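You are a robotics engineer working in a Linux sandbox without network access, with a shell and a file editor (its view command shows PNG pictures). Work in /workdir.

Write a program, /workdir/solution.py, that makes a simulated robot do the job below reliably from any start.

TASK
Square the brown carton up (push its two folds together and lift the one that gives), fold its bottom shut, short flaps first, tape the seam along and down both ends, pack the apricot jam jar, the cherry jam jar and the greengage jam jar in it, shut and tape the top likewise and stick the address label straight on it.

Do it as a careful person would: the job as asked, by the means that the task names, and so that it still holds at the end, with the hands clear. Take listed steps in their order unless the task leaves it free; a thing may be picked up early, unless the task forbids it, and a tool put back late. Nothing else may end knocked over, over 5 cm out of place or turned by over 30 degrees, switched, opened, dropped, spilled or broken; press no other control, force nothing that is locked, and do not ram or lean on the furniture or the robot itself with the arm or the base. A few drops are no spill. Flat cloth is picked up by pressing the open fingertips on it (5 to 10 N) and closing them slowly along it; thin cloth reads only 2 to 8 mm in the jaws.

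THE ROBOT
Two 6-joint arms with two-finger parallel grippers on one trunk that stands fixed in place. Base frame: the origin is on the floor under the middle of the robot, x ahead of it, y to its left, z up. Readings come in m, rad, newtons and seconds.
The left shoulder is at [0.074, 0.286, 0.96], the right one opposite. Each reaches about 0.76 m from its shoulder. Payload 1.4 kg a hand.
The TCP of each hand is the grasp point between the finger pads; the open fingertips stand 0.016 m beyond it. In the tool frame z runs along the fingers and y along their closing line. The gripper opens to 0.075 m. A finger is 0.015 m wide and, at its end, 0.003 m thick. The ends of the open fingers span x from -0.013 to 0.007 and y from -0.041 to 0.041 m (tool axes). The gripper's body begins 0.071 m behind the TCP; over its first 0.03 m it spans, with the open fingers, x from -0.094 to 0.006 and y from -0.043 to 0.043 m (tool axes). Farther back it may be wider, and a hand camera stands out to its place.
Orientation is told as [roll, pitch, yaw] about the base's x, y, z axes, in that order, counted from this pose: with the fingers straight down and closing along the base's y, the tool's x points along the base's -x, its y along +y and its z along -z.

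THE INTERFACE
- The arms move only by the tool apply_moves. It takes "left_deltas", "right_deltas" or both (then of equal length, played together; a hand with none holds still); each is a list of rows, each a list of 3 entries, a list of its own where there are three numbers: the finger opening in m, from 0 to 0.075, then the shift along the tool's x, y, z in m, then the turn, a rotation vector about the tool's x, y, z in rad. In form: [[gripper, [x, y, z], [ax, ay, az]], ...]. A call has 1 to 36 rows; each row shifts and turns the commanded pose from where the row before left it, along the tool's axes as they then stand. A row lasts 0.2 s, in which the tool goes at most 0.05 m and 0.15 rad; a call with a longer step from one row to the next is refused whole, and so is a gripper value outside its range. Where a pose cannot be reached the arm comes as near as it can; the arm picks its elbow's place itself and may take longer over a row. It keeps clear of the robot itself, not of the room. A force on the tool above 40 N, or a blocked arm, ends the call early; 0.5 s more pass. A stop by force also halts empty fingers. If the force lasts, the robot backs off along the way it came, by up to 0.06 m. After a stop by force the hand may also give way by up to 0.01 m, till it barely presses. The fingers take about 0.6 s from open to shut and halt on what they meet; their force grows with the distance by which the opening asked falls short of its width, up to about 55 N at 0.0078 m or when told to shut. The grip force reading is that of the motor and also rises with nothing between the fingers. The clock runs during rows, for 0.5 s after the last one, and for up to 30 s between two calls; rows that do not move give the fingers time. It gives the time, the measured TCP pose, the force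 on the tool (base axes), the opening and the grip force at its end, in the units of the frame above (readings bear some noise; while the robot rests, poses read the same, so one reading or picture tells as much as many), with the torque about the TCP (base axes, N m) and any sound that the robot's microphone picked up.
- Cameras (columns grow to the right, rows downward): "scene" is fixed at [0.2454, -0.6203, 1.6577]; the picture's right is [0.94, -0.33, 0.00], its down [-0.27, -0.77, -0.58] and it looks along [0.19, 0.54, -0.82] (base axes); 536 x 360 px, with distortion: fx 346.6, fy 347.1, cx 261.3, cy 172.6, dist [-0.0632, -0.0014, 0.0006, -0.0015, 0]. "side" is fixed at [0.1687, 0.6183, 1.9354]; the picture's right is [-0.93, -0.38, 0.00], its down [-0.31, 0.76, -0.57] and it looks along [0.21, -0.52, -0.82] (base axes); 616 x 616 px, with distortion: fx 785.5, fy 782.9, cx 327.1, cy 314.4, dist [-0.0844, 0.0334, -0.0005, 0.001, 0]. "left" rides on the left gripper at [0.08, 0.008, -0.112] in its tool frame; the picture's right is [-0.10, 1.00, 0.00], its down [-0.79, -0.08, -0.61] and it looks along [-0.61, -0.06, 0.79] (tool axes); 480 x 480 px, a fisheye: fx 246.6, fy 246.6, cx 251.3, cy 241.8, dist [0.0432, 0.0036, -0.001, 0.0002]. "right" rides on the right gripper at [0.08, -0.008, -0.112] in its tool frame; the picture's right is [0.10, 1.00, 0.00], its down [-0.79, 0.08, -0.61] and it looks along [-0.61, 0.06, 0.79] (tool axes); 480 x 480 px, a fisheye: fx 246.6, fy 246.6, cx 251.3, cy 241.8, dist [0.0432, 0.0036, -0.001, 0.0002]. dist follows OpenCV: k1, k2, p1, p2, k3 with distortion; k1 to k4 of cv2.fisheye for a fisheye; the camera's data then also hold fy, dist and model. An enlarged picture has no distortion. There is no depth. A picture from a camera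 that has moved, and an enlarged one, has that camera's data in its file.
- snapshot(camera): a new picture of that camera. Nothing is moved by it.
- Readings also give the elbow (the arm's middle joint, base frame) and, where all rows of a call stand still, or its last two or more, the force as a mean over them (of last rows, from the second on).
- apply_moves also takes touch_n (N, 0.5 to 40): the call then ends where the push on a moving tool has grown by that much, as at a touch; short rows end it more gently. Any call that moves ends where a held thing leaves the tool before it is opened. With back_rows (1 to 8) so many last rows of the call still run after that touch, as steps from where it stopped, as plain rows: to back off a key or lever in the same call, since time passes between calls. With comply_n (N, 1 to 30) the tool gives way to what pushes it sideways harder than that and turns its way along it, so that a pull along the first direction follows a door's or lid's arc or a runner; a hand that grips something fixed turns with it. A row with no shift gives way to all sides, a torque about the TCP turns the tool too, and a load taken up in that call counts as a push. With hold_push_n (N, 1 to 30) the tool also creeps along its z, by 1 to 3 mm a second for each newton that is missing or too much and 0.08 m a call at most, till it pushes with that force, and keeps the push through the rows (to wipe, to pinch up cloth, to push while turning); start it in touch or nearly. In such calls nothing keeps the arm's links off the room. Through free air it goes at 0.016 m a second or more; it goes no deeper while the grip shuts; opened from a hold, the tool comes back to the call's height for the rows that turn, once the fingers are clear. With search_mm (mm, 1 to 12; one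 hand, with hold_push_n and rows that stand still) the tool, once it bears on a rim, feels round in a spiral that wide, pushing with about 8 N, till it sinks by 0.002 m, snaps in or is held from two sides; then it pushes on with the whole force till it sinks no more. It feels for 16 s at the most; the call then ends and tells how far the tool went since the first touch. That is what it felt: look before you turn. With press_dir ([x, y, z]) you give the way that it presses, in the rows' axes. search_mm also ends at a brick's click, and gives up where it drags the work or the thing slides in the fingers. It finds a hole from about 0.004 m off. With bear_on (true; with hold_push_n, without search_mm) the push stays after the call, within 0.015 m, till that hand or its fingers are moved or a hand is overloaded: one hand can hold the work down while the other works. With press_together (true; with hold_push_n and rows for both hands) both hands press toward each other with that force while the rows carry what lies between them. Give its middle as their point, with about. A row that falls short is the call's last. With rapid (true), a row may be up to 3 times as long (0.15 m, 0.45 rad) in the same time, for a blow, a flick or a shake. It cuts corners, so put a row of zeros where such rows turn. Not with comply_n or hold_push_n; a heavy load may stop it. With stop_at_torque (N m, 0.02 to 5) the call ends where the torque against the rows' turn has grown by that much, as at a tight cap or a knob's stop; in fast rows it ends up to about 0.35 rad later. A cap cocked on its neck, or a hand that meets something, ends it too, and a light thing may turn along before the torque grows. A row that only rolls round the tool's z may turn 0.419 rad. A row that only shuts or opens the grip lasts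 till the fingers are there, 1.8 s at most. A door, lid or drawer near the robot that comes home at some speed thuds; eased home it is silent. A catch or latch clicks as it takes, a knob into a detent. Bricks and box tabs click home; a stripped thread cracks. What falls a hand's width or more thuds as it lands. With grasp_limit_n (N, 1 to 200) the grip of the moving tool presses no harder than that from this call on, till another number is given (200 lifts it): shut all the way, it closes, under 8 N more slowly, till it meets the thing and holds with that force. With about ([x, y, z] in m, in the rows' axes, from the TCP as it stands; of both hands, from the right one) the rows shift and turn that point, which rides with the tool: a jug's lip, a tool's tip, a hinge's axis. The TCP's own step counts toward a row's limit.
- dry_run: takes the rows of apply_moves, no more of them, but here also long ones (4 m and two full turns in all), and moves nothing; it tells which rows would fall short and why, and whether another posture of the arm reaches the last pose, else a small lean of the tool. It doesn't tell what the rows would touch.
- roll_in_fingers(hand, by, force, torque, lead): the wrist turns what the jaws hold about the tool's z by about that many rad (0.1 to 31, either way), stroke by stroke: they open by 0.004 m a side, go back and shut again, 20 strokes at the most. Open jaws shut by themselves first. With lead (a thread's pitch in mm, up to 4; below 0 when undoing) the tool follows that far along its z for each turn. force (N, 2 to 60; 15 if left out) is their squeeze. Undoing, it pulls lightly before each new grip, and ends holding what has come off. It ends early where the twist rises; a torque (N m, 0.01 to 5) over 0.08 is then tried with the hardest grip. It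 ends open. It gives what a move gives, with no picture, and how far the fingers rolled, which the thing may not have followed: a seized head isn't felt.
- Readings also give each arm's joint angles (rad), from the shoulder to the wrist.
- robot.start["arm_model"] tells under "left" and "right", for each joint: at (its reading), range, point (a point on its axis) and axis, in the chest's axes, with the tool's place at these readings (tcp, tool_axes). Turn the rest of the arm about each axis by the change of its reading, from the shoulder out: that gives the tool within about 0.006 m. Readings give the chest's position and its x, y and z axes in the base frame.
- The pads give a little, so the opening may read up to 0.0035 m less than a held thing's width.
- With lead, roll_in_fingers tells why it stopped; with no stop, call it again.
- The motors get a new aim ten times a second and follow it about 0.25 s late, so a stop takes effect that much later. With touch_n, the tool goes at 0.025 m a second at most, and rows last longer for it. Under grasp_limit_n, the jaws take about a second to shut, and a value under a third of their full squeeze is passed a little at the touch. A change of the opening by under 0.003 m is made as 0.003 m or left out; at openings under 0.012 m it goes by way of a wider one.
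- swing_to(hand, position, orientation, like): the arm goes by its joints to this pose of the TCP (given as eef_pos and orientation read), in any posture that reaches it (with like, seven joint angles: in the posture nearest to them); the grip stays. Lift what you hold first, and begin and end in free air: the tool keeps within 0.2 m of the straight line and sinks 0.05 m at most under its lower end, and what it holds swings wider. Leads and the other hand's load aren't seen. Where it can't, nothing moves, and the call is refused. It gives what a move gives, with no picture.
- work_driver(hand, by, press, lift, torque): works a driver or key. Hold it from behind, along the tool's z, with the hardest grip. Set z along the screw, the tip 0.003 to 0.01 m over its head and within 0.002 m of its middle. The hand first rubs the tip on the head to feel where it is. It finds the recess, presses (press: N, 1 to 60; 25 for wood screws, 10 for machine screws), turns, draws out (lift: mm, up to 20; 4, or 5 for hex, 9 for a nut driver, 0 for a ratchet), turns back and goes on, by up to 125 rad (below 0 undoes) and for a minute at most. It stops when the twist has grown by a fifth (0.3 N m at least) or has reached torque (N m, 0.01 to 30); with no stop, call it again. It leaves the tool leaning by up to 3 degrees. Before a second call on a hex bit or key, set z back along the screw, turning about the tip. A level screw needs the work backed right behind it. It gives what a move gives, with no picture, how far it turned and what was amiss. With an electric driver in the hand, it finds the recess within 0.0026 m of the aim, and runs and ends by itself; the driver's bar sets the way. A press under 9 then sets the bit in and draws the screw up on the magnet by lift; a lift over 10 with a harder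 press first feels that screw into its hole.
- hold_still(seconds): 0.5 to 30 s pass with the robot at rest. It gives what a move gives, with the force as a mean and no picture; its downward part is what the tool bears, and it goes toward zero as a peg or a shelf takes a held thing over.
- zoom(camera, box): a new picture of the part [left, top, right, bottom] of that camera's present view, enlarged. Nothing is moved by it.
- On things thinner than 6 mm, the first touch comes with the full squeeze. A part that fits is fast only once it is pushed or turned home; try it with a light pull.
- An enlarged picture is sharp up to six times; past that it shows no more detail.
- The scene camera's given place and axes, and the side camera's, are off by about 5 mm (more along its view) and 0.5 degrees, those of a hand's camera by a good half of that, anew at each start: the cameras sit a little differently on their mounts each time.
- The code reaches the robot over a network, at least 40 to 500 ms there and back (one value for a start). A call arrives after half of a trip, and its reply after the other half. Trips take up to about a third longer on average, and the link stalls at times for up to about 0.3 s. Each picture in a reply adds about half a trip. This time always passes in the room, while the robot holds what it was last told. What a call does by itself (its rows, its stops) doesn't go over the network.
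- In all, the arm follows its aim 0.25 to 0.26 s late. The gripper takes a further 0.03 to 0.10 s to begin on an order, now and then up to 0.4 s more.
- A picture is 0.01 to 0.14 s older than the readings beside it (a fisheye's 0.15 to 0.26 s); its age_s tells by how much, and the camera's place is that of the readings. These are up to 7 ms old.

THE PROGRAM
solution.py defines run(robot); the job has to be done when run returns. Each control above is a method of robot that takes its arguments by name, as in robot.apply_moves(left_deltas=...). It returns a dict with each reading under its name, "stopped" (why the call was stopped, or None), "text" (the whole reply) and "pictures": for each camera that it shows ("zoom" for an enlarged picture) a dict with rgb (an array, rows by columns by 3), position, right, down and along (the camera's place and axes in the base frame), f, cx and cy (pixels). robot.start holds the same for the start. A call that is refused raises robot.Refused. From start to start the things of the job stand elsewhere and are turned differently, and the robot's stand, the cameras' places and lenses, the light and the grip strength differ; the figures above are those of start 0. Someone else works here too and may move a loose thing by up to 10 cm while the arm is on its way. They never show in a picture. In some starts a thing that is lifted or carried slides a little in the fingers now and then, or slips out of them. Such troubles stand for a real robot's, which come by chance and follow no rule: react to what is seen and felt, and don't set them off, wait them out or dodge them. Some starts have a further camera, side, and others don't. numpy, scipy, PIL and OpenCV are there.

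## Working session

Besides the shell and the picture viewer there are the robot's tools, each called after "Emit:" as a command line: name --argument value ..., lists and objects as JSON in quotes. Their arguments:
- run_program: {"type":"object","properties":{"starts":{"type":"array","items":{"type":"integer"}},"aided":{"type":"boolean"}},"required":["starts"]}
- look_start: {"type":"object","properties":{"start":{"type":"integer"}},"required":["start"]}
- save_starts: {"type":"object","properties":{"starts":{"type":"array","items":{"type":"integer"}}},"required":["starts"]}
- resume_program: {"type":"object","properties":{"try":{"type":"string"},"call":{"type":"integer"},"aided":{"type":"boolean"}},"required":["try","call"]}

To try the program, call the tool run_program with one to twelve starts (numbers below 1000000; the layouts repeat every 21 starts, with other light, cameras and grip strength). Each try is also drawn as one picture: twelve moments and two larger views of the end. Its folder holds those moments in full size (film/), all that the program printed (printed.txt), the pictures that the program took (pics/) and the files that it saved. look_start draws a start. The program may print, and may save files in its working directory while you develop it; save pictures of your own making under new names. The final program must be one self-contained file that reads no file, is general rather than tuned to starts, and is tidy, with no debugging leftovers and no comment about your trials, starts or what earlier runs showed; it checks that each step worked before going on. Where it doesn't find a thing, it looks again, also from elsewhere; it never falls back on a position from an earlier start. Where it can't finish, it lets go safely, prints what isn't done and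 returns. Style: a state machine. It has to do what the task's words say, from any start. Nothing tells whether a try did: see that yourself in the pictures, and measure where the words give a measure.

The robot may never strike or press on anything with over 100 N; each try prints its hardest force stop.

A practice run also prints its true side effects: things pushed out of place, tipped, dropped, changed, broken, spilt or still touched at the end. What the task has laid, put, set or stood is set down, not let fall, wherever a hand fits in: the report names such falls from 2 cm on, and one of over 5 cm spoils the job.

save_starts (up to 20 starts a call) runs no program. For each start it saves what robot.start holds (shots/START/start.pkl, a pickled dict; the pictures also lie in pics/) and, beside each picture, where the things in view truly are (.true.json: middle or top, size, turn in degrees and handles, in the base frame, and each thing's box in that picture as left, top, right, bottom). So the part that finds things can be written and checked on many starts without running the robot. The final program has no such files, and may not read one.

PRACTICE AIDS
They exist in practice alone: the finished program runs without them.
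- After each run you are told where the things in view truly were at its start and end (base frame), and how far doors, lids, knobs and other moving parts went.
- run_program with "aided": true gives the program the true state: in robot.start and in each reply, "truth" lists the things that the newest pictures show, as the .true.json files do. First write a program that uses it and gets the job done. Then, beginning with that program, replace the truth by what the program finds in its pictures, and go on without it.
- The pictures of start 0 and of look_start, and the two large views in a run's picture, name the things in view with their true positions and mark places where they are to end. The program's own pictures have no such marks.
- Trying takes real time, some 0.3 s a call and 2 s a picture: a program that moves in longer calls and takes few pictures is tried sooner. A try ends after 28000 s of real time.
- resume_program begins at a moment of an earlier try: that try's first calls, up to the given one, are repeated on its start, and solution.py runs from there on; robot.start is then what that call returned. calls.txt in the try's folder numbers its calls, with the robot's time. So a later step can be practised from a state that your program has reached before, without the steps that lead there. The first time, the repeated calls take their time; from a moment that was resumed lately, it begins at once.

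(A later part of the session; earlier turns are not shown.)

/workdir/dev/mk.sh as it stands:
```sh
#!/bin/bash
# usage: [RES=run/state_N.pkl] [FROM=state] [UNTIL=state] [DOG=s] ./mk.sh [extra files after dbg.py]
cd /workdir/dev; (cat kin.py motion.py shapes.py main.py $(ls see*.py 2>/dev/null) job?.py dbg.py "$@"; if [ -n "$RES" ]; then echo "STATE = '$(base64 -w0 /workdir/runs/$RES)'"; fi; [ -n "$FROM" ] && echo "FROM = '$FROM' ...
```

```bash
cd /workdir; cat dev/job1.py
```

```text
JARS, JAR_TOP, JAR_LOAD = ('apricot jam jar', 'cherry jam jar', 'greengage jam jar'), .812, (1.5, TIP)
LOOKOUTS = np.array([[.39, -.9, 2.47, .6, 1.69, -1.41], [-.58, -.35, 2.02, 1.14, .83, -1.63], [-.27, .9, .97, 1.25, .65, -.37],
                     [-.07, .2, 2.4, -.45, .77, 1.29], [.22, -.26, 2.15, .55, 1.36, .4]])
SKEW, HELD_AT = .1, .235
ROLLER, GUN_LOAD = vec(.1965, .0333, -.004), (4., vec(.09, -.02, 0))


class Job(Body):
    def __init__(self, robot):
        super().__init__(robot)
        self.attempts, self.mounts = {}, {}
        self.fixed = [camera for camera in robot.start['pictures'] if camera not in HANDS]
        self.end, self.seam, self.packed = 'bottom', SEAM_ON_FLAPS, 0

    def attempt(self, what, most):
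        """Counts the attempts at a step, from 0, and gives up after the last."""
        count = self.attempts[what] = self.attempts.get(what, -1) + 1
        if count >= most:
            raise Trouble('could not ' + what)
        return count

    def park(self, *hands):
        aims = {hand: Aim(vec(.24, .46 if hand == 'left' else -.46, 1.02), DOWN, by_joints=True) for hand in hands}
        self.move(speed=.3, **aims)

    def picture(self, camera):
        picture = self.call('snapshot', camera=camera)['pictures'][camera]
        picture = {**picture, 'camera': camera, 'q': self.arms[camera].q if camera in HANDS else None,
                   'axes': np.column_stack([picture['right'], picture['down'], picture['along']])}
        picture = corrected(picture, np.zeros(6), self.mounts.get(camera, np.zeros(6)))
        return unblocked(picture, [(arm.p, arm.R, arm.width) for arm in self.arms.values()])

    def peering(self, hand, box):
        """A pose in which that hand's camera has the whole carton in view: the left from its near end, the right from its side."""
        if hand == 'left':
            aim = Aim(box.at(-.1, 0, .14), frame(-Z, x=-box.e), .075)
            return leaning(hand, aim, -box.w, .6).but(by_joints=True)
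        aim = Aim(box.at(.02, -.12, .125), frame(-Z, x=-box.w), .075)
        return leaning(hand, aim, box.e, .6).but(by_joints=True)

    def peer(self, box, *hands):
        box = Box(box.centre, box.yaw, self.seam)
        self.move(speed=.3, **{hand: self.peering(hand, box) for hand in hands})
        for hand in hands:
            self.picture(hand)

    def calibrate(self):
        """Looks at the table from several postures, to learn how the hands and cameras truly lie."""
        self.park(*HANDS)
        pictures = [self.picture(camera) for camera in self.fixed]
        for posture in LOOKOUTS:
            self.move(speed=.3, rest=1, **{hand: Aim(*fk(hand, posture)[:2], .075, by_joints=True) for hand in HANDS})
            pictures += [self.picture(hand) for hand in HANDS]
        zeros, self.mounts, agreeing = calibration(pictures)
        print('calibration', {k: np.round(zeros[k] * 1e3) for k in HANDS}, {k: np.round(v * 1e3) for k, v in self.mounts.items()}, agreeing)
        for hand in HANDS:
            self.arms[hand].set_zeros(zeros[hand])
        return 'survey'

    def survey(self):
        self.park(*HANDS)
        for camera in self.robot.start['pictures']:
            self.picture(camera)
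        self.find_scene()
        return 'pry'

    def pry(self):
        """Slides a finger under the upper bottom flap of the flat carton, against the other hand, and pinches it."""
        attempt = self.attempt('open the flat carton', 6)
        flat = self.find_flat()
        opening, tip = .06, vec(-.003, .033, .016)
        push = unit(-flat.n - flat.e * .48)

        def hook(s, d, z, tilt, force=NONE):
            return Aim(flat.at(s, d, z), flat.Q @ rz(SKEW) @ ry(-tilt) @ rz(math.pi / 2) @ DOWN, opening, force, tip)

        def pin(z, force=NONE):
            return Aim(flat.at(.125, -.105, z), rz(-.6) @ ry(-.8) @ rz(1.25) @ DOWN, 0, force, TIP)

        low = first_in_reach(np.arange(.95, .6, -.05), lambda tilt: [('right', hook(.275, .146, -.005, tilt))])
        self.move(left=pin(.13).but(by_joints=True), right=hook(.265, .13, .15, low).but(by_joints=True), speed=.25)
        self.picture('right')
        self.move(left=pin(.04), right=hook(.265, .1, .03, low), speed=.2)
        self.settle('left', 'right')
        self.picture('left'); self.picture('right')
        self.move(left=pin(.008, -Z * 2), right=hook(.265, .1, .006, low, -Z * 2), speed=.05)
        self.show('down')
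        level = self.right.at(tip)[2] - .005 + (0, -.003, .003, 0, -.006, .006)[attempt] - TABLE
        self.move(left=pin(.008, -Z * 6), right=[hook(.27, .11, level + .022, low), hook(.275, .146, level + .016, low),
                                                     hook(.275, .144, level, low)], speed=.07)
        self.settle('right', within=.0015)
        self.show('hover')
        for s, d, z, tilt, force in (.26, .11, -.002, low, 0), (.26, .11, .012, low + .05, 1.2), (.258, .102, .07, 1.02, 2), \
                                    (.248, .079, .06, 1.02, 3.2):
            stopped = self.move(right=hook(s, d, level + z, tilt, push * force + Z * (z > .01) * .5),
                                left=pin(.008, -Z * 6 - push * force / 2), speed=.05)
            self.show('in', 'right'); self.depth()
            if stopped:
                break
        else:
            self.move(right=self.right.aim.but(point=TIP, grip=0, shift=self.right.R[:, 1] * .03), rest=3)
            self.depth(); self.angles(); self.show('shut')
            if .001 < self.right.width < .0055:
                return 'square'
        self.move(left=pin(.06), right=[hook(.26, .09, .025, low), hook(.26, .14, .025, low), hook(.26, .14, .12, low)], speed=.08)
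        self.park(*HANDS)
        return 'pry'

    def hanging(self, place, yaw, tilt):
        """The right hand with the carton hanging from it, and the carton's axes: along, up its flaps, across."""
        Q = rz(yaw) @ ry(math.pi / 2 - tilt)
        aim = Aim(place, Q @ rz(SKEW) @ ry(-math.pi / 2) @ rz(math.pi / 2) @ DOWN, 0, point=TIP)
        return aim, Q @ -Y, Q @ -X, Q @ Z

    def square(self):
        """Lifts the carton by its flap and pushes the free fold toward the held one, well past square."""
        place = vec(.42, self.spot.centre[1] + .04, 1.02)

        def door(angle, force, gap=.007, yaw=.35):
            hold, e, d, w = self.hanging(place, yaw, tilt)
            a = rad(angle)
            along, out = -math.cos(a) * e - math.sin(a) * w, math.cos(a) * w - math.sin(a) * e
            touch = place - e * (HELD_AT - .15) - d * .06 + w * .008 + along * .12 + out * gap
            lean = np.interp(angle, [0, 70], [.3, 1.1])
            return dict(left=Aim(touch, frame(-d - lean * out, x=along), 0, -out * force, TIP),
                        right=hold.but(point=hold.R.T @ (touch - hold.tcp), force=out * force * .9))

        tilt = .45
        for tilt in np.arange(.45, .8, .05):
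            if all(margin(hand, aim.tcp, aim.R) > .08 for angle in (0, 60, 130) for hand, aim in door(angle, 0).items()):
                break
        held = self.right.aim.but(force=NONE, p=self.right.at(TIP))
        start = door(0, 0, .045)
        self.move(left=self.left.aim.but(vec(-.02, .05, .12), force=NONE), right=held.but(vec(-.01, .02, .05)), speed=.12)
        aside = start['left'].but(Z * .05, R=ry(-.25) @ start['left'].R)
        self.move(left=aside.but(Y * .1, by_joints=True), speed=.25)
        self.move(right=[self.hanging(place + vec(-.01, 0, -.07), .3, .9)[0], self.hanging(place, .35, tilt)[0]], speed=.15)
        self.move(left=[aside, start['left']], right=start['right'], speed=.15)
        self.picture('left'); self.angles('hang')
        for angles in [(2, 1), (20, 3.5), (40, 3.5), (60, 3), (80, 2.5), (100, 2), (116, 2), (134, 2)],:
            way = [door(*step) for step in angles]
            self.move(speed=.1, rest=12, **{hand: [aims[hand] for aims in way] for hand in HANDS})
            self.angles('door')
        way = [door(100, 0), door(70, 0, .03)]
        self.move(speed=.12, **{hand: [aims[hand] for aims in way] for hand in HANDS})
        self.picture('left'); self.angles('sprung')
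        return 'stand'

    def stand(self):
        """Sets the carton down on its top flaps, on one edge first, and eases it over onto the other."""
        box = self.spot
        yaw = box.yaw + math.pi / 2

        def grip_at(tilt):
            return box.centre + box.e * (HELD_AT - .255) + box.w * (.074 - .206 * math.sin(tilt) + .148 * math.cos(tilt) - .148) \
                + Z * (.206 * math.cos(tilt) + .148 * math.sin(tilt))

        tilt = first_in_reach(np.arange(.2, .52, .03), lambda t: [('right', self.hanging(grip_at(t) + Z * .01, yaw, t)[0])], .04)
        down = self.hanging(grip_at(tilt), yaw, tilt)[0]
        self.move(left=self.left.aim.but(vec(0, .12, .05), force=NONE), speed=.2)
        self.park('left')
        self.move(right=[self.hanging(down.p + Z * .035, yaw, tilt + .1)[0], down.but(Z * .003)], speed=.13)
        self.show('down', 'right'); self.angles(f'tilt {tilt:.2f}')
        opening = .035
        finger = pad(opening, np.sign(down.R[:, 1] @ box.w))
        way = [Aim(grip_at(tilt * k) + Z * .012 * (1 - k) + box.w * .008 * (1 - k), self.hanging(NONE, yaw, tilt + .35 * (1 - k))[0].R,
                   opening, point=finger) for k in (.7, .35, 0)]
        self.move(right=down.but(Z * .003, grip=.012), rest=1)
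        self.move(right=way, speed=.1)
        self.angles('eased')
        self.move(right=[way[-1].but(Z * .055 + box.w * .005, R=rotv(box.e * .12) @ way[-1].R), way[-1].but(Z * .095 - box.w * .06, R=rotv(box.e * .12) @ way[-1].R)], speed=.12)
        self.park('right')
        self.picture('scene'); self.angles('stands')
        return 'fold_short'
```

```bash
cd /workdir; cat dev/job2.py
```

```text
    def fold_short(self):
        """Each hand pushes one short flap in; the right one's open fingers end up holding both."""
        self.attempt('fold the short flaps of the ' + self.end, 3)
        self.peer(self.spot, *HANDS)
        box = self.box = self.find_box()
        offset = np.clip(box.skew * .15, 0, .03)

        def near(angle, force, gap=.004):
            hinge, up, out = box.flap(-1, 0, angle)
            R = frame(rotv(-box.w * np.interp(angle, [0, 45, 90], [.2, .35, 1.1])) @ -Z, x=-box.w)
            opening, t = (.036, -.003 - offset * (1 - angle / 100)) if angle < 80 else (.014, -.039)
            return Aim(hinge + box.way(box.skew * t * (angle == 0), t, 0) + up * np.interp(angle, [48, 92], [.06, .054]) + out * gap, R, opening, -out * force, pad(opening, 1))

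        def far(angle, force, gap=.004):
            hinge, up, out = box.flap(1, 0, angle)
            aim = Aim(hinge - box.w * .003 + up * .063 + out * gap, frame(-Z, x=-box.w), .075, -out * force, pad(.075, -1) + X * .005)
            return leaning('right', aim, box.e, .3)

        left, right = near(0, 0, .014), far(0, 0, .014)
        self.move(left=[leaning('left', left.but(box.way(-.01, 0, .06)), -box.w).but(by_joints=True), left],
                  right=[leaning('right', right.but(box.way(0, -.01, .05)), box.e).but(by_joints=True), right], speed=.25)
        self.settle(*HANDS)
        self.picture('left'); self.picture('right')
        self.move(left=[near(0, .5), near(6, 2)], right=[far(0, .5), far(6, 2)], speed=.08)
        force = 3.5
        for a, b in (16, 13), (32, 26), (48, 40):
            for _ in range(4):
                self.move(left=near(a, force), right=far(b, force), speed=.08)
                self.show(f'{a} {force:.1f}'); self.angles()
                lag = (self.right.miss() - self.left.miss()) @ box.e / 2
                force = np.clip(force + lag * 150, 2, 10)
                if lag < .006:
                    break
        self.move(left=[near(72, 3.5), near(92, 3.5), near(98, 3.5), near(98, 3.5)],
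                  right=[far(50, 3), far(60, 3), far(78, 3), far(98, 3)], speed=.08)
        self.show('in'); self.angles()
        away = self.left.aim.but(force=NONE)
        self.move(left=[away.but(box.way(-.015, 0, .015)), away.but(box.way(-.08, 0, .06))], right=self.right.aim.but(force=-Z * 6), speed=.1)
        self.show('held'); self.angles()
        return 'fold_long'

    def fold_long(self):
        """The left hand pinches each long flap by its corner and turns it in, so that it takes a set."""

        def pinch(side, angle, grip=0, back=0., weight=0.):
            hinge, up, out = self.box.flap(0, side, angle)
            R = frame(self.box.e * math.sin(lean) - up * math.cos(lean), x=-up)
            return Aim(hinge - self.box.e * .077 + up * .042 + out * .002 - R[:, 2] * back, R, grip, -Z * weight, TIP)

        for side in 1, -1:
            for lean in np.arange(1.3, .9, -.05):
                if all(margin('left', aim.tcp, aim.R) > .06 for aim in (pinch(side, 0, back=.055), pinch(side, 73), pinch(side, 44, back=.05))):
                    break
            print('lean', lean)
            self.move(left=pinch(side, 0, .045, .055), speed=.15, rest=1)
            self.picture('left')
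            self.box = self.find_box()
            self.move(left=pinch(side, 0, .045, .04), speed=.15)
            self.settle('left')
            self.move(left=pinch(side, 0, .045), speed=.08)
            self.move(left=pinch(side, 0), rest=3)
            self.show('shut', 'left'); self.angles()
            if self.left.width < .001: raise Trouble('missed the long flap')
            self.move(left=[pinch(side, angle, weight=4) for angle in (5, 20, 36)], speed=.08)
            self.show('36', 'left'); self.angles()
            if side == 1:
                lifted = self.right.aim.but(force=NONE)
                self.move(right=[lifted.but(self.box.way(0, -.01, .02)), leaning('right', lifted.but(self.box.way(0, -.02, .1)), self.box.e)], speed=.12)
            self.move(left=[pinch(side, angle, weight=4) for angle in (54, 73)], speed=.08, rest=15,
                      right=self.peering('right', self.box) if side == 1 else None)
            self.show('72', 'left'); self.angles()
            self.move(left=[pinch(side, 58, weight=2), pinch(side, 44)], speed=.1)
            if norm(self.box.centre - self.taping_spot.centre) > .015 or abs(self.box.yaw - WORK_YAW) > .08:
                self.box = Box(self.taping_spot.centre, WORK_YAW, self.seam)
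                self.move(left=pinch(side, 44).but(force=Z * .5), speed=.06)
                self.settle('left')
            self.show('44', 'left'); self.angles()
            self.move(left=pinch(side, 44, .026), rest=1)
            self.move(left=pinch(side, 44, .026, .06), speed=.1)
            self.angles('let go')
        self.move(left=self.left.aim.but(self.box.way(0, .03, .06)))
        self.move(left=self.peering('left', self.box), speed=.25)
        self.picture('left'); self.picture('right')
        self.park('right')
        return 'fetch_gun'

    def fetch_gun(self):
        """Picks the tape gun up by its handle."""
        self.attempt('pick up the tape gun for the ' + self.end, 3)

        def handle(place, yaw):
            aim = Aim(vec(place[0], place[1], TABLE + .025), frame(-Z, x=rz(yaw) @ X), .06)
            return leaning('right', aim, aim.R[:, 0], .2)

        grip = handle(*locate_gun(self.picture('scene'), vec(.66, -.26), (.6, .4), .002)[1:])
        self.move(right=[leaning('right', grip.but(vec(-.07, 0, .13)), -Y).but(by_joints=True),
                         leaning('right', grip.but(grip.R[:, 2] * -.07), -Y)], speed=.25)
        self.settle('right')
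        if not MOCK:
            score, place, yaw = locate_gun(self.picture('right'), grip.p, (.36, .24), .001)
            print('gun', score, place, deg(yaw), 'coarse', grip.p)
            grip = handle(place, yaw)
        self.gun_grip = grip
        self.move(right=grip.but(grip.R[:, 2] * -.04), speed=.1)
        self.move(right=grip, speed=.07)
        self.move(right=grip.but(grip=0), rest=5)
        self.show('shut', 'right')
        if not MOCK and not .018 < self.right.width < .026: raise Trouble('missed the gun')
        self.right.load = GUN_LOAD
        self.move(right=[leaning('right', grip.but(vec(x, 0, z), grip=0), -Y) for x, z in ((-.01, .04), (-.05, .18))], speed=.12)
        return 'aim_gun'

    def aim_gun(self):
        """Brings the gun to the far end and sees from the near one how far its roller is off the seam's line."""
        self.move(left=self.peering('left', self.box), speed=.25)
        self.settle('left')
        self.picture('left')
        box = self.box = self.find_box()
        gun, self.aside = self.roller, 0.
        self.move(right=[gun(.16, .04, -10).but(-box.w * .04, by_joints=True), gun(.14, -.01, -10)], speed=.2)
        self.settle('right')
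        self.picture('left')
        self.aside = self.find_roller()
        self.move(left=self.straddle(.075, .062), right=gun(.14, -.065, -10), speed=.15)
        self.settle(*HANDS)
        self.picture('left')
        return 'tape'

    def roller(self, s, h, lean, force=NONE):
        """The right hand with the gun's roller over the seam's line and its handle leaning that many degrees ahead."""
        R = rz(self.box.yaw + math.pi / 2) @ rx(-rad(lean)) @ np.column_stack([-Z, Y, X])
        return Aim(self.box.at(s, self.aside, h), R, 0, force, ROLLER)

    def straddle(self, opening, h, down=0):
        """The left hand at the near end, a finger on each long flap."""
        box = self.box
        R = frame(rotv(-box.w * .4) @ -Z, x=-box.e)
        return Aim(box.at(-.078, 0, h), R, opening, -Z * down, TIP + X * .008)

    def tape(self):
        """The left hand holds the long flaps shut while the gun goes up the far end, along the seam and down the near end."""
        box, gun, trim = self.box, self.roller, np.zeros(3)

        def steady(t, h, down=0):
            R = frame(rotv(-box.e * .6) @ -Z, x=-box.e)
            return leaning('left', Aim(box.at(-.015, t, h), R, .05, -Z * down, pad(.05, -1)), -box.w, .4)

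        def roll(s, h, lean, push, down):
            aim = gun(s, h, lean, -box.e * push - Z * down)
            self.move(right=aim.but(trim), left=held.but(force=held.force + box.e * push * .7), speed=.05)
            miss = self.right.at(ROLLER) - aim.p
            free = [box.w] + [box.e] * (down > 6) + [Z] * (push < 0)
            trim[:] = np.clip(sum(way * ((trim - .6 * miss) @ way) for way in free), -.02, .02)
            at = box.Q.T @ (self.right.at(ROLLER) - box.at(0, 0))
            print(f'roll {s:.3f} {h:.3f} {lean} {push} {down} at', np.round(at * 1e3), 'true', self.true_roller(), 'F', np.round(box.Q.T @ self.right.force), self.heard[7:])
            return at

        def lay(back, *steps):
            line = self.aside
            for shift in 0, .009, -.009, .018, -.018:
                self.aside, sounds = line + shift, ''
                for step in [back] * 2 * (shift != 0) + list(steps):
                    at = roll(*step)
                    sounds += self.heard
                if sounds.endswith('rip'):
                    return at
            raise Trouble('the gun lays no tape')

        held = self.straddle(.04, 0, 20)
        for way in [self.straddle(.075, .027, 4)], [self.straddle(.06, .018, 8), self.straddle(.04, .008, 14), held]:
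            self.move(left=way, speed=.05)
        self.show('hold', 'left'); self.angles()
        roll(.121, -.068, -10, 1, 0)
        wall = lay((.121, -.066, -10, 1, 0), (.117, -.058, -10, 6, 0), (.117, -.04, -10, 7, 0), (.117, -.016, -10, 6, 0))[0]
        for h in np.arange(-.006, .036, .006):
            if roll(.117, h, -5, 3.2, 0)[0] < wall - .009:
                break
        roll(.1, .012, 0, 0, 9)
        lay((.095, .012, 0, 0, 2), (.08, .012, 0, 1.2, 9), (.055, .012, 0, 1.2, 9))
        lay((.06, .012, 0, 0, 2), (.027, .012, 0, 1.2, 9))
        lifted = held.but(box.way(-.03, 0, .03), force=NONE)
        self.move(left=[held.but(force=-Z * 3), lifted, lifted.but(box.way(0, .07, .01), R=rotv(-box.e * .5) @ lifted.R),
                        steady(.07, .035), steady(.055, .015)], speed=.15)
        held = steady(.055, 0, 14)
        self.move(left=[steady(.055, 0, 3), held], speed=.06)
        self.show('steady', 'left'); self.angles()
        lay((.03, .012, 0, 0, 2), (-.015, .012, 16, 1.2, 9))
        lay((-.012, .012, 16, 0, 2), (-.05, .012, 36, 1.2, 9))
        level = lay((-.05, .012, 36, 0, 2), (-.072, .012, 54, 1.2, 9), (-.09, .012, 54, 1.2, 7))[2]
        for s in np.arange(-.102, -.15, -.007):
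            if roll(s, level + .004, 54, 2, 3)[2] < level - .012:
                break
        roll(-.119, level - .03, 54, -2, 1.2)
        lay((-.121, level - .03, 54, -1, 1.2), (-.117, level - .034, 54, -5, 1.2), (-.117, level - .052, 54, -6, 1.2))
        roll(-.117, level - .066, 54, -6, 1.2)
        for lean in 42, 32, 22:
            roll(-.117, level - .066, lean, -2, 0)
            if 'snap' in self.heard:
                break
        self.move(right=[gun(-.135, -.05, 28), gun(-.14, .04, 15), gun(-.1, .06, 0).but(-box.w * .05)],
                  left=[steady(.055, 0, 8), steady(.06, .02), steady(.09, .05).but(box.e * -.03)], speed=.12)
        print('left the carton', self.heard)
        self.move(right=gun(.16, .06, 0).but(-box.w * .08, by_joints=True), left=self.peering('left', box), speed=.2)
        self.picture('left')
        return 'return_gun'

    def return_gun(self):
        """Lays the gun down where it was."""
        grip = self.gun_grip.but(grip=0)
        over = leaning('right', grip.but(vec(-.06, 0, .14)), -Y)
        self.move(right=[over.but(by_joints=True), leaning('right', grip.but(Z * .03), -Y)], speed=.2)
        self.move(right=grip.but(Z * .004), speed=.05)
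        self.right.load = None
        self.move(right=grip, speed=.05)
        self.show('laid', 'right')
        self.move(right=grip.but(grip=.05), rest=2)
        self.move(right=[grip.but(grip.R[:, 2] * -.05, grip=.05), over.but(grip=.05)], speed=.12)
        self.park('right')
        return 'tip_over' if self.end == 'bottom' else 'label'
```

```bash
cd /workdir; cat dev/job3.py; cat dev/shapes.py
```

```text
    def tip_over(self):
        """Takes the carton's near corners between both hands' pads and stands it on its far end."""
        self.attempt('tip the carton on its end', 3)
        self.peer(self.box, *HANDS)
        box, goal = self.find_box(), self.spot

        def clasp(at, s, z, lean, force, gap=0.):
            aims = {}
            for hand, side in ('left', 1), ('right', -1):
                R = frame(rotv(-at.e * side * .92) @ -Z, x=-at.e)
                aim = Aim(at.centre + at.way(s, side * (WIDE + gap), z), R, .075, -at.w * side * force, pad(.075, -np.sign(R[2, 1])))
                aims[hand] = leaning(hand, aim, -at.w, lean)
            return aims

        def play(*steps, **how):
            return self.move(**{hand: [aims[hand] for aims in steps] for hand in HANDS}, **how)

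        over = clasp(box, -.08, .22, .5, 0, .035)
        self.move(**{hand: aim.but(by_joints=True) for hand, aim in over.items()}, speed=.25)
        play(clasp(box, -.075, .14, .5, 0, .018))
        self.settle(*HANDS)
        self.show('ready'); self.picture('left'); self.picture('right')
        play(clasp(box, -.075, .14, .5, 1), clasp(box, -.075, .14, .5, 7), speed=.05)
        self.show('squeezed')
        for s, z, lean in (-.05, .19, .4), (-.02, .225, .25), (0, .245, .1), (.035, .215, .05), (.075, .175, 0):
            play(clasp(goal if z > .19 or s > 0 else box, s, z, lean, 7), speed=.07)
            self.show(f'z {z}'); self.angles()
        play(clasp(goal, .075, .175, 0, 0), clasp(goal, .075, .18, 0, 0, .02), clasp(goal, .04, .26, .3, 0, .04), speed=.08)
        self.park(*HANDS)
        self.picture('scene')
        return 'turn_over'

    def turn_over(self):
        """Takes the carton, which stands on its end, by a long flap and sets it down on its bottom."""
        self.attempt('set the carton on its bottom', 3)
        self.peer(self.spot, 'left')
        box, goal = self.find_tipped(), self.spot

        def pinch(at, s, z, lean, grip=0, force=NONE):
            R = frame(rotv(-at.w * lean) @ -Z, x=-at.e)
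            return Aim(at.centre + at.way(s, -WIDE + .002, z), R, grip, force, TIP)

        def hold(s, z):
            return leaning('left', pinch(goal, s, z, 0), -goal.w, .1)

        self.move(left=[pinch(box, -.125, .23, .9, .04).but(by_joints=True), pinch(box, -.1, .14, 1.3, .04)], speed=.25)
        self.settle('left')
        self.picture('left')
        self.move(left=pinch(box, -.055, .125, 1.45, .04), speed=.08)
        self.move(left=pinch(box, -.055, .125, 1.45), rest=3)
        self.show('shut', 'left'); self.angles()
        if self.left.width < .001: raise Trouble('missed the flap')
        self.move(left=[pinch(box, -.055, .17, 1.3), pinch(goal, -.04, .205, .8), hold(-.03, .205), hold(-.025, .17)], speed=.1)
        self.show('edge', 'left'); self.angles()
        self.move(left=hold(-.025, .17), rest=2, options=dict(grasp_limit_n=4))
        for s, z in (0, .157), (.02, .136):
            self.move(left=hold(s, z).but(force=-Z * 2), speed=.06)
            self.show(f'z {z}', 'left'); self.angles()
        down = self.left.aim.but(force=NONE)
        self.move(left=down.but(grip=.025), rest=1, options=dict(grasp_limit_n=200))
        self.move(left=leaning('left', down.but(goal.way(-.03, 0, .07), grip=.025), -goal.w), speed=.1)
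        self.park('left')
        self.picture('scene')
        self.end, self.seam = 'top', SEAM_ON_BOTTOM
        return 'pack'

    def pack(self):
        """Sets the next jar into the carton; the hand's wide side goes toward the carton's middle."""
        name = JARS[self.packed]
        self.attempt('pack the ' + name, 4)
        s, camera_side, tilt = ((.067, 1, .5), (.003, 1, .02), (-.064, -1, .3))[self.packed]
        self.peer(self.spot, 'right')
        box = self.box = self.find_box()

        def holding(place, yaw):
            return Aim(place, rz(yaw) @ rx(math.pi) @ ry(tilt), .075, point=TIP)

        def grip_at(place):
            grips = [holding(vec(place[0], place[1], JAR_TOP - .018), turn)
                     for turn in np.arange(1.6, 3.2, .1)]
            return first_in_reach(grips, lambda aim: [('right', aim), ('right', aim.but(Z * .05))], .15)

        def inside(s, z):
            aim = holding(box.centre + box.e * s + Z * z, box.yaw + (camera_side < 0) * math.pi).but(grip=0)
            aim = leaning('right', aim, box.e)
            return aim.but(box.w * (aim.R[:, 2] @ box.w) * np.clip(.174 - z, 0, .1) * .7)

        grip = grip_at(self.find_jar(name))
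        self.move(right=leaning('right', grip.but(Z * .17), -Y).but(by_joints=True), speed=.25)
        self.picture('right')
        self.move(right=grip.but(Z * .05), speed=.2)
        self.settle('right')
        self.picture('right')
        self.move(right=grip, speed=.07)
        self.move(right=grip.but(grip=0), rest=4)
        self.show('shut', 'right')
        if not MOCK and self.right.width < .04: raise Trouble('missed the jar')
        self.right.load = JAR_LOAD
        self.move(right=[grip.but(Z * .04, grip=0), leaning('right', grip.but(Z * .18, grip=0), -Y)], speed=.15)
        self.move(right=inside(s * .5, .245).but(by_joints=True), speed=.2)
        self.settle('right')
        self.show('over', 'right'); self.picture('right')
        self.move(right=[inside(s * .5, .19), inside(s * .7, .14), inside(s, .1), inside(s, .075)], speed=.08)
        self.show('in', 'right'); self.angles()
        self.move(right=inside(s, .052), speed=.04)
        self.right.load = None
        self.move(right=inside(s, .05), speed=.04)
        self.show('down', 'right'); print(self.TT[name]["centre"], self.TT[name]["tilt"])
        self.move(right=inside(s, .052).but(grip=.064), rest=2)
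        self.move(right=[aim.but(grip=.064) for aim in (inside(s, .085), inside(s * .7, .14), inside(s * .5, .21))], speed=.1)
        self.picture('right')
        print(self.TT[name]["centre"], self.TT[name]["tilt"])
        self.packed += 1
        return 'pack' if self.packed < len(JARS) else 'fold_short'

    def pinching(self, centre, yaw, tilt, grip=0, back=0.):
        """The left hand at the near end of a label that lies there, tilted about the label's short side."""
        Q = rz(yaw)
        R = Q @ ry(tilt) @ rz(self.slant) @ frame(X, y=-Z)
        return Aim(centre + Q @ vec(-.042, -.015 * self.slant, 0) - R[:, 2] * back, R, grip, point=TIP)

    def label(self):
        """Pinches the label where it stands out over the feeder and lifts it off."""
        self.attempt('pick up the label', 4)
        self.peer(self.box, *HANDS)
        self.park('right')
        box = self.box = self.find_box()
        centre, yaw = self.find_label()

        def poses(option):
            self.slant, tilt = option
            return [('left', aim) for aim in (self.pinching(centre, yaw, tilt), self.pinching(centre, yaw, tilt, back=.04),
                                              self.pinching(box.at(0, .028, .006), box.yaw, .55))]

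        self.slant, tilt = first_in_reach([(slant, tilt) for tilt in (.55, .7, .85, 1.) for slant in (-.3, -.5, -.7, .3)], poses, .12)
        print('slant', self.slant, tilt)
        ready = self.pinching(centre, yaw, tilt, .04, .04)
        self.move(left=[self.pinching(centre + Z * .1, yaw, tilt + .1, .075, .01).but(by_joints=True)], speed=.25)
        self.picture('left')
        self.move(left=[ready.but(Z * .03), ready], speed=.12)
        self.settle('left')
        self.picture('left')
        self.move(left=self.pinching(centre, yaw, tilt, .04), speed=.06)
        self.move(left=self.pinching(centre, yaw, tilt), rest=4)
        self.show('shut', 'left')
        self.move(left=[self.pinching(centre + Z * .02, yaw, tilt, back=.015), self.pinching(centre + vec(.02, -.02, .14), yaw, tilt)], speed=.1)
        self.picture('left')
        return 'stick'

    def stick(self):
        """Lays the label on the carton from its free end; the right hand pins it and then rubs it down."""
        box = self.box

        def laying(s, h, tilt, grip=0, back=0.):
            return self.pinching(box.at(s, .028, h), box.yaw, tilt, grip, back)

        def rub(s, h, down=0, t=0.):
            return leaning('right', Aim(box.at(s, .028 + t, h), frame(-Z, x=-box.w), 0, -Z * down, TIP), box.e, .55)

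        self.move(left=laying(.04, .105, .15).but(by_joints=True), speed=.18)
        self.settle('left')
        self.picture('left'); print(self.TT['address label'])
        self.move(left=[laying(.03, .05, .2), laying(.015, .025, .4), laying(0, .01, .55)],
                  right=[rub(.04, .15, t=-.08).but(by_joints=True)], speed=.1)
        self.settle('left')
        self.show('laid', 'left'); self.picture('left'); print(self.TT['address label'])
        self.move(right=[rub(.035, .06), rub(.035, .02)], speed=.12)
        self.settle('right')
        self.move(right=[rub(.035, 0, 2), rub(.035, 0, 8)], speed=.05)
        self.show('pinned')
        self.move(left=laying(0, .014, .55, .014), rest=2)
        self.move(left=[laying(-.03, .014, .55, .014), laying(-.04, .02, .55, .014, .05)], speed=.06)
        self.move(left=laying(-.04, .1, .55, .014, .05).but(box.w * .05), speed=.15)
        self.park('left')
        for s in .05, .018, .002, -.014, -.03, -.046:
            self.move(right=[self.right.aim.but(Z * .018, force=NONE), rub(s, .018), rub(s, 0, 2), rub(s, 0, 8)], speed=.08)
        self.move(right=[rub(s, .03), rub(0, .1, t=-.08)], speed=.15)
        self.peer(box, 'right')
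        self.park('right')
        self.look('done', box.at(0, 0, 0), .3); print(self.TT['address label'])
        return None


TABLE = .74
LONG, WIDE, FLAP = .105, .075, .076
SEAM_ON_FLAPS, SEAM_ON_BOTTOM = .174, .103
WORK_YAW = rad(-30)


class Flat:
    """The flat carton: s runs from its left fold to its right one, d from its middle toward the robot."""
    def __init__(self, fold, yaw):
        self.fold, self.yaw = vec(fold[0], fold[1], TABLE), yaw
        self.Q = rz(yaw)
        self.e, self.n = -self.Q[:, 1], -self.Q[:, 0]

    def at(self, s, d, z=0.):
        return self.fold + self.e * s + self.n * d + Z * z


class Box:
    """The standing carton: s runs along the seam away from the robot, t to the left of it, h up from the seam."""
    def __init__(self, centre, yaw, seam, skew=0.):
        self.centre, self.yaw, self.seam, self.skew = vec(centre[0], centre[1], TABLE), yaw, seam, skew
        self.Q = rz(yaw)
        self.e, self.w = self.Q[:, 0], self.Q[:, 1]

    def at(self, s, t, h=0.):
        return self.centre + self.e * s + self.w * t + Z * (self.seam + h)

    def way(self, s, t, h):
        return self.Q @ vec(s, t, h)

    def flap(self, s, t, angle):
        """The flap on the side (s, t), folded in by that many degrees: its hinge, the way up it, and its outward normal."""
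        side, a = self.way(s, t, 0), rad(angle)
        hinge = self.at(s * (LONG - .002), t * (WIDE - .002), -.008 if s else -.004)
        return hinge, Z * math.cos(a) - side * math.sin(a), side * math.cos(a) + Z * math.sin(a)


def pad(opening, side):
    """The end of one finger's pad, in the tool's axes."""
    return vec(-.003, side * opening / 2, .016)


def first_in_reach(options, aims_of, least=.08):
    """The first option whose aims keep the joints off their ends, else the one that comes nearest to that."""
    best = None
    for option in options:
        room = min(margin(hand, aim.tcp, aim.R) for hand, aim in aims_of(option))
        if room >= least:
            return option
        if best is None or room > best[0]:
            best = room, option
    return best[1]


def leaning(hand, aim, axis, least=0.):
    """The aim with the tool turned about that axis, by the least angle that brings it well into reach."""
    aims = [aim.but(R=rotv(axis * angle) @ aim.R) for angle in np.arange(least, least + 1, .025)]
    return first_in_reach(aims, lambda option: [(hand, option)])
```

```bash
cd /workdir; cat dev/motion.py; cat dev/dbg.py; cat mk.sh
```

```text
HANDS = ('left', 'right')
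DEAD_BAND = vec(.007, .021, .017, .018, .017, .014)
SAG = vec(0, 0, .003, 0, 0, 0)
STIFFNESS = vec(80, 80, 80, 10, 10, 10)
MOST_LEAD = .098
TIP = vec(-.003, 0, .016)
NONE = np.zeros(3)


class Aim:
    """Where a point of the tool is to be, how the tool is turned, and the force it is to exert there."""
    def __init__(self, p, R, grip=None, force=NONE, point=NONE, by_joints=False):
        self.p, self.R, self.grip = np.array(p, float), R, grip
        self.force, self.point, self.by_joints = np.array(force, float), np.array(point, float), by_joints

    @property
    def tcp(self):
        return self.p - self.R @ self.point

    def at(self, point):
        return self.tcp + self.R @ point

    def but(self, shift=NONE, **changes):
        fields = dict(p=self.p, R=self.R, grip=self.grip, force=self.force, point=self.point)
        if 'point' in changes:
            fields['p'] = self.at(changes['point'])
        fields.update(changes)
        fields['p'] = fields['p'] + shift
        return Aim(**fields)

    def toward(self, other, t, hand):
        force = self.force + (other.force - self.force) * t
        grip = self.grip if other.grip is None else other.grip
        if other.by_joints:
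            q0, q1 = ik(hand, self.tcp, self.R)[0], ik(hand, other.tcp, other.R)[0]
            p, R, _ = fk(hand, q0 + (q1 - q0) * t)
            return Aim(p + R @ other.point, R, grip, force, other.point)
        p0 = self.at(other.point)
        return Aim(p0 + (other.p - p0) * t, self.R @ rotv(logr(self.R.T @ other.R) * t), grip, force, other.point)


class Arm:
    """Turns aims into commands that make up for the joints' friction and softness."""
    def __init__(self, hand, reading):
        self.hand = hand
        self.read(reading)
        self.aim = Aim(self.p, self.R, min(self.width, .075))
        self.sent = self.raw
        self.q_aim = self.q
        self.lag, self.trim = np.zeros(6), np.zeros(6)
        self.load = None

    def read(self, reading):
        self.raw = vec(*reading[self.hand + '_eef_pos']), from_rpy(reading[self.hand + '_orientation'])
        self.force, self.width = vec(*reading[self.hand + '_contact_force']), reading[self.hand + '_grip_width']
        self.q = ik(self.hand, *self.raw)[0] + ZEROS[self.hand]
        self.p, self.R, _ = fk(self.hand, self.q)

    def set_zeros(self, zeros):
        ZEROS[self.hand] = zeros
        self.p, self.R, _ = fk(self.hand, self.q)
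        self.aim = Aim(*fk(self.hand, self.q_aim)[:2], self.aim.grip)

    def at(self, point):
        return self.p + self.R @ point

    def miss(self):
        return self.at(self.aim.point) - self.aim.p

    def command(self, aim):
        q = ik(self.hand, aim.tcp, aim.R)[0]
        self.lag = np.clip(self.lag + (q - self.q_aim) / .003, -1, 1)
        self.aim, self.q_aim = aim, q
        torque = np.zeros(6)
        if aim.force.any():
            torque += twists(self.hand, q, aim.p)[:3].T @ aim.force
        if self.load is not None:
            weight, centre = self.load
            torque += twists(self.hand, q, aim.at(centre))[:3].T @ (Z * weight)
        lead = DEAD_BAND * self.lag - SAG + self.trim + torque / STIFFNESS
        lead *= min(1, MOST_LEAD / (norm(fk(self.hand, q + lead)[0] - aim.tcp) + 1e-6))
        return fk(self.hand, np.clip(q + lead, SEND_LO, SEND_HI) - ZEROS[self.hand])[:2]

    def row_to(self, pose, grip):
        (p0, R0), self.sent = self.sent, pose
        return [float(np.clip(grip, 0, .075)), (R0.T @ (pose[0] - p0)).tolist(), logr(R0.T @ pose[1]).tolist()]

    def rebase(self, poses, why):
        """After a stop the command is the measured pose, or lies on the path as far along as the tool got."""
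        best = None
        if 'measured' in why:
            best, poses = (0, self.raw), []
        for (p0, R0), (p1, R1) in zip(poses, poses[1:]):
            for t in np.linspace(0, 1, 11):
                p, R = p0 + (p1 - p0) * t, R0 @ rotv(logr(R0.T @ R1) * t)
                miss = norm(p - self.raw[0]) + .1 * norm(logr(R.T @ self.raw[1]))
                if best is None or miss < best[0]:
                    best = miss, (p, R)
        self.sent = best[1]
        self.aim, self.q_aim = Aim(self.p, self.R, self.aim.grip), self.q


SEND_LO, SEND_HI = LO + vec(.01, .01, .3, .008, .01, .01), HI - .008


class Body:
    """Both arms."""
    def __init__(self, robot):
        self.robot = robot
        self.arms = {hand: Arm(hand, robot.start) for hand in HANDS}
        self.left, self.right = self.arms['left'], self.arms['right']
        self.heard = ''

    def call(self, name, **args):
        reply = getattr(self.robot, name)(**args)
        self.heard += ''.join(line for line in reply['text'].split('\n') if line.startswith('heard'))
        if 'left_eef_pos' in reply:
            for arm in self.arms.values():
                arm.read(reply)
        return reply

    def move(self, speed=.18, rest=0, options=None, **ways):
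        """Plays lists of aims, both hands in step; tells why the robot stopped, if it did."""
        ways = {hand: [way] if isinstance(way, Aim) else list(way) for hand, way in ways.items() if way is not None}
        count = max(len(way) for way in ways.values())
        self.heard = ''
        knots = {hand: [self.arms[hand].aim] for hand in ways}
        lengths = []
        for k in range(count):
            length = 0.
            for hand, way in ways.items():
                a = knots[hand][-1]
                goal = way[min(k, len(way) - 1)]
                b = goal.but(grip=a.grip if goal.grip is None else goal.grip, by_joints=goal.by_joints)
                knots[hand].append(b)
                middle = a.toward(b, .5, hand)
                length = max(length, norm(middle.tcp - a.tcp) + norm(b.tcp - middle.tcp), norm(logr(a.R.T @ b.R)) / 3.3,
                             norm(b.force - a.force) / 300, .02 * speed if b.grip != a.grip else 0)
            lengths.append(max(length, 1e-4))
        marks = np.concatenate([[0], np.cumsum(lengths)])
        rows = max(1, math.ceil(marks[-1] / (.2 * speed) + .7))
        pace = np.minimum(1, .55 * np.minimum(np.arange(1, rows + 1), np.arange(rows, 0, -1) * .8))
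        poses = {hand: [self.arms[hand].sent] for hand in ways}
        grips = {hand: [] for hand in ways}
        for s in list(np.cumsum(pace) / pace.sum() * marks[-1]) + [marks[-1]] * rest:
            k = min(int(np.searchsorted(marks, s - 1e-9)), count) - 1
            t = min(1., (s - marks[k]) / lengths[k])
            aims = {hand: knots[hand][k].toward(knots[hand][k + 1], t, hand) for hand in ways}
            new = {hand: self.arms[hand].command(aims[hand]) for hand in ways}
            old = {hand: poses[hand][-1] for hand in ways}
            parts = max(1, *(math.ceil(max(norm(new[h][0] - old[h][0]) / .0495, norm(logr(old[h][1].T @ new[h][1])) / .149)) for h in ways))
            for hand in ways:
                (p0, R0), (p1, R1) = old[hand], new[hand]
                for i in range(1, parts + 1):
                    poses[hand].append((p0 + (p1 - p0) * i / parts, R0 @ rotv(logr(R0.T @ R1) * i / parts)))
                    grips[hand].append(aims[hand].grip)
        total = len(next(iter(grips.values())))
        size = math.ceil(total / math.ceil(total / 36))
        for first in range(0, total, size):
            args = {hand + '_deltas': [self.arms[hand].row_to(pose, grip) for pose, grip in
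                                       zip(poses[hand][first + 1:first + size + 1], grips[hand][first:])] for hand in ways}
            reply = self.call('apply_moves', **args, **(options or {}))
            if reply['stopped']:
                for hand in HANDS if 'measured' in reply['stopped'] else ways:
                    self.arms[hand].rebase(poses.get(hand, [])[first:first + size + 1], reply['stopped'])
                return reply['stopped']
            if 'out of reach' in reply['text']:
                for hand in ways:
                    if hand + ' hand out of reach' in reply['text']:
                        self.arms[hand].rebase([], 'measured')
                return 'out of reach'
        return None

    def swing(self, hand, aim):
        """Goes by the joints through free air; this also puts the command on a known pose."""
        arm = self.arms[hand]
        arm.trim = np.zeros(6)
        p, R = arm.command(aim.but(grip=arm.aim.grip))
        self.call('swing_to', hand=hand, position=p.tolist(), orientation=to_rpy(R).tolist())
        arm.sent = (p, R)

    def settle(self, *hands, tries=2, within=.002):
        """Trims the commands until the hands, in free air, read as aimed."""
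        for _ in range(tries):
            off = [self.arms[hand] for hand in hands
                   if norm(self.arms[hand].at(self.arms[hand].aim.point) - self.arms[hand].aim.p) > within
                   or norm(logr(self.arms[hand].R.T @ self.arms[hand].aim.R)) > 6 * within]
            if not off:
                return
            for arm in off:
                error = arm.q_aim - arm.q
                big = np.abs(error) > .003
                turned = big & (error * arm.lag < 0)
                arm.trim += np.where(big & (turned | (np.abs(arm.lag) > .9)), .8 * error, 0)
                arm.lag = np.where(big, np.sign(error), arm.lag)
            self.move(rest=1, **{arm.hand: arm.aim for arm in off})

import pickle, json, base64
from PIL import Image
np.set_printoptions(precision=4, suppress=True, linewidth=170)
STATE = None; MOCK = False; BODY = None; FROM = None; UNTIL = None; PICS = True; STRICT = False; TOP = False; QUIET = True
import builtins
def print(*a, **k):
    with open('log.txt', 'a') as f: builtins.print(*a, **k, file=f)
    if a and str(a[0]).startswith(('TROUBLE', 'wall', 'WATCH', 'not done', 'END')): builtins.print(*a, **k)
class Dev(Job):
    n = 0; T = {}; fresh = {}; was = None; state = 'calibrate'; mock_width = .003
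    def call(self, name, **args):
        r = Job.call(self, name, **args); self.n += 1; self.last = r
        if r.get('clock') is not None: self.clock = r['clock']
        if r.get('truth'): self.T = {t['name'].replace('brown carton ', ''): t for t in r['truth']}; self.TT = {**self.TT, **self.T}
        if name == 'snapshot': self.fresh = {**(self.fresh if self.was == name else {}), **self.T}
        self.was = name
        odd = [l for l in r['text'].split('\n') if not l.startswith(('stop', 'clock', 'left_', 'right_', 'chest', 'left joints', 'right joints', 'picture', 'zoom', 'heard' if QUIET else 'zoom'))]
        if name == 'apply_moves' and (odd or r['stopped']): print(f'[{self.n}]', r['stopped'], [o[:200] for o in odd])
        return r
    def move(self, *a, **k):
        why = Job.move(self, *a, **k)
        if MOCK: self.heard = 'heard: snap, rip'
        if why == 'out of reach' and STRICT: raise Trouble('OUT OF REACH')
        return why
    def mark(self, tag=''):
        d = {k: v for k, v in self.__dict__.items() if k not in ('robot', 'last')}; d['zeros'] = ZEROS
        pickle.dump(d, open(f'state_{self.n}.pkl', 'wb')); print(f'== mark {tag} call {self.n} t={self.clock}')
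    def show(self, tag, *hs):
        for h in hs or HANDS:
            a = self.arms[h]
            print(f'{tag} {h[0]} p', np.round(a.at(a.aim.point), 3), 'err', np.round((a.at(a.aim.point) - a.aim.p) * 1e3), 'deg', np.round(np.degrees(logr(a.R @ a.aim.R.T)), 1), 'F', a.force, 'w', a.width, 'm %.2f' % margin(h, a.aim.tcp, a.aim.R))
    def snap(self, cam, name, box=None):
        r = self.call('zoom', camera=cam, box=box) if box else self.call('snapshot', camera=cam)
        p = r['pictures']['zoom' if box else cam]; name = f'p{self.n:03d}_{name}'
        Image.fromarray(p['rgb']).save(name + '.png'); pickle.dump((p, r.get('truth'), {h: (a.p, a.R, a.width) for h, a in self.arms.items()}), open(name + '.pkl', 'wb'))
        return p
    def look(self, name, P, size=.55, cam=None):
        cam = cam or ('side' if 'side' in self.cams else 'scene')
        c = self.cams[cam]; P = np.array(P, float)
        u, v = project(c, P); h = size / 2 * c['f'] / norm(P - c['position']); H, W = c['shape']
        self.snap(cam, name, [int(max(0, u - h * W / H)), int(max(0, v - h)), int(min(W, u + h * W / H)), int(min(H, v + h))])
        self.angles(name)
    def angles(self, tag=''):
        c = self.T.get('brown carton', {}); i = self.T.get('inside', {})
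        print('  ', tag, ' '.join(f"{''.join(w[0] for w in k.split())}={t['now']:.0f}" for k, t in sorted(self.T.items()) if 'now' in t), i.get('top'), i.get('yaw'), 'tilt', c.get('tilt'))
    def depth(self):
        if MOCK: return
        t = self.T.get('back bottom flap'); u = self.T.get('back wall'); v = self.T.get('back top flap')
        if not t or not (u or v): return
        c = vec(*t['centre']); d = unit(c - vec(*(u or v)['centre'])); e = vec(*t['axis']); e = e * np.sign(e @ self.right.R[:, 0])
        p = self.right.at(self.right.aim.point) - c
        print('   in flap: s %.3f depth %.3f off %.3f' % (.255 + p @ e, .0375 - p @ d, p @ np.cross(d, e)), 'tool', np.round(self.right.R[:, 2] @ np.column_stack([e, d, np.cross(d, e)]), 2))
    def world(self):
        T = self.T0; out = []
        for k in ('label feeder', 'jam board', 'apricot jam jar', 'cherry jam jar', 'greengage jam jar'):
            if k in T and k not in getattr(self, 'gone', ()): out.append((k, vec(*T[k]['centre']), rz(rad(T[k]['yaw'])), vec(*T[k]['size']) / 2))
        out.append(('~table', vec(.9, 0, .7), np.eye(3), vec(.62, 1, .04)))
        if self.state not in ('calibrate', 'survey', 'pry', 'square', 'stand', 'turn_over', 'tip_over'):
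            b = getattr(self, 'box', self.spot); H = b.seam
            out.append(('~carton', b.centre + Z * H / 2, b.Q, vec(.105, .075, H / 2)))
            if self.state in ('fold_short', 'pack'):
                for t in (-1, 1): out.append((f'~long{t}', b.centre + Z * (H + .037) + b.w * t * .073, b.Q, vec(.102, .002, .038)))
            if self.state == 'pack':
                out.pop(-3)
                for t in (-1, 1): out.append((f'short{t}', b.centre + Z * (H + .07) / 2 + b.e * t * .103, b.Q, vec(.002, .075, (H + .07) / 2)))
                for t in (-1, 1): out.append((f'long{t}', b.centre + Z * (H + .075) / 2 + b.w * t * .073, b.Q, vec(.105, .002, (H + .075) / 2)))
        return out
    def calibrate(self):
        if MOCK: globals()['calibration'] = lambda p: ({h: np.zeros(6) for h in HANDS}, {}, {})
        return Job.calibrate(self)
    def find_scene(self):
        T = self.T0 = {**self.T0, **self.TT}; jars = [vec(*t['centre']) for k, t in T.items() if k.endswith('jar')]
        feeder = vec(*T['address label']['centre']) + X * .026; board = vec(*T['jam board']['centre'])
        edge = min(feeder[0] - .075, board[0] - .11)
        gun = locate_gun(self.picture('scene'), vec(.66, -.26), (.6, .4), .002)[1]
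        self.spot = Box((max(.45, edge + .09), np.clip(board[1] + .275, -.01, .04)), WORK_YAW, SEAM_ON_FLAPS)
        self.taping_spot = Box((self.spot.centre[0], np.clip(gun[1] + .215 - (gun[0] - .6) * .4, self.spot.centre[1], .06)), WORK_YAW, SEAM_ON_FLAPS); print('spot', self.spot.centre, self.taping_spot.centre, gun)
    def picture(self, camera):
        if MOCK: return Job.picture(self, camera)
        p = Job.picture(self, camera)
        Image.fromarray(p['rgb']).save(f'q{self.n:03d}_{self.state}_{camera}.jpg', quality=90)
        pickle.dump((p, self.last.get('truth'), {h: (a.p, a.R, a.width) for h, a in self.arms.items()}, self.TT), open(f'q{self.n:03d}_{self.state}_{camera}.pkl', 'wb'))
        return p
    def find_flat(self):
        i = self.TT['inside']; yaw = rad(i['yaw'] + 90); Q = rz(yaw)
        return Flat(vec(*i['top']) + Q @ vec(.042, .105, 0), yaw)
    def find_box(self):
        seam = self.seam
        if MOCK: return Box((self.box if self.state in ('fold_long', 'aim_gun', 'tip_over', 'label') else self.spot).centre, self.spot.yaw, seam)
        T = self.fresh
        for c in self.fixed:
            if 'inside' not in T: self.snap(c, 'x'); T = {**T, **self.T}
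        f = T.get('brown carton'); th = rad(T.get('left wall', T.get('right wall', {})).get('now', 90))
        yaw0 = rad((f or T.get('back wall') or T['inside'])['yaw']); yaw = (yaw0 - WORK_YAW + math.pi / 2) % math.pi + WORK_YAW - math.pi / 2
        if 'inside' in T: c = vec(*T['inside']['top']) + rz(yaw0) @ X * .075 * math.cos(th)
        elif 'left wall' in T and 'right wall' in T: c = (vec(*T['left wall']['centre']) + T['right wall']['centre']) / 2
        elif 'back wall' in T and f: c = (vec(*f['centre']) + T['back wall']['centre']) / 2
        else:
            c = vec(*(f or T['back wall'])['centre']); w = rz(yaw) @ Y
            c = c + w * .074 * np.sign((self.spot.centre - c) @ w)
        print('box', c, deg(yaw), deg(th))
        return Box(c, yaw, seam, math.cos(th))
    def both(self):
        self.snap('scene', 'boxs'); T = {**self.T}; self.snap('side' if 'side' in self.cams else 'scene', 'boxs'); T.update(self.T); return T
    def find_tipped(self):
        if MOCK: return Box(self.spot.at(.02, 0), self.spot.yaw, .21)
        T = self.fresh; i = vec(*T['inside']['top']); n = i - (T.get('brown carton') or T['back wall'])['centre']
        n = unit(vec(n[0], n[1], 0)); a = math.atan2(n[1], n[0]); side = np.sign(n @ self.spot.w); yaw = a - side * math.atan2(.076, .042)
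        print('tipped', i, deg(yaw)); return Box(i - rz(yaw) @ X * .078, yaw, .21)
    def find_label(self):
        t = self.TT['address label']; return vec(*t['centre']), rad(t['yaw'] + 90)
    def roller_truly(self):
        t = self.T.get('red tape gun')
        if not t or MOCK: return None
        c, h = vec(*t['centre']), vec(*t['handles'][0]); R = self.right.R
        a = unit(c - h); b = unit(R[:, 1] - a * (a @ R[:, 1])); k = math.atan2(17, 93)
        u, v = a * math.cos(k) + b * math.sin(k), b * math.cos(k) - a * math.sin(k)
        return c + u * .1415 + v * .0503
    def true_roller(self):
        p = self.roller_truly()
        return None if p is None else np.round(self.box.Q.T @ (p - self.box.at(0, 0)) * 1e3)
    def find_roller(self):
        p = self.roller_truly()
        if p is None: print('NO GUN TRUTH'); return 0.
        print('roller error', np.round(self.box.Q.T @ (p - self.right.at(ROLLER)) * 1e3))
        return (self.right.at(ROLLER) - p) @ self.box.w
    packed = 0
    def find_jar(self, name):
        self.gone = JARS[:self.packed + 1]
        return vec(*self.TT[name]['centre'])
def run(robot):
    global BODY
    b = BODY = Dev(robot); b.last = robot.start; b.clock = 0
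    if STATE:
        import io
        class U(pickle.Unpickler):
            def find_class(s, m, n): return globals()[n] if n in globals() and not m.startswith('numpy') else super().find_class(m, n)
        b.__dict__.update(U(io.BytesIO(base64.b64decode(STATE))).load()); ZEROS.update(b.zeros)
    else:
        b.cams = {k: {**{a: v for a, v in p.items() if a != 'rgb'}, 'shape': p['rgb'].shape[:2], 'axes': np.column_stack([p['right'], p['down'], p['along']])} for k, p in robot.start['pictures'].items()}
        b.T = b.T0 = b.TT = {t['name'].replace('brown carton ', ''): t for t in robot.start.get('truth', [])}
    b.state = FROM or b.state
    if FROM and not STATE:
        b.find_scene(); b.park(*HANDS)
        if FROM in ('pack', 'label', 'stick') or TOP: b.gone = JARS * (FROM != 'pack'); b.end, b.seam = 'top', SEAM_ON_BOTTOM
    for _ in range(60):
        if b.state in (None, UNTIL) or not hasattr(b, b.state): break
        try:
            b.state = getattr(b, b.state)()
        except Trouble as e:
            print('TROUBLE', b.state, b.n, e); b.picture('scene'); break
        b.mark(b.state)cat: mk.sh: No such file or directory
```

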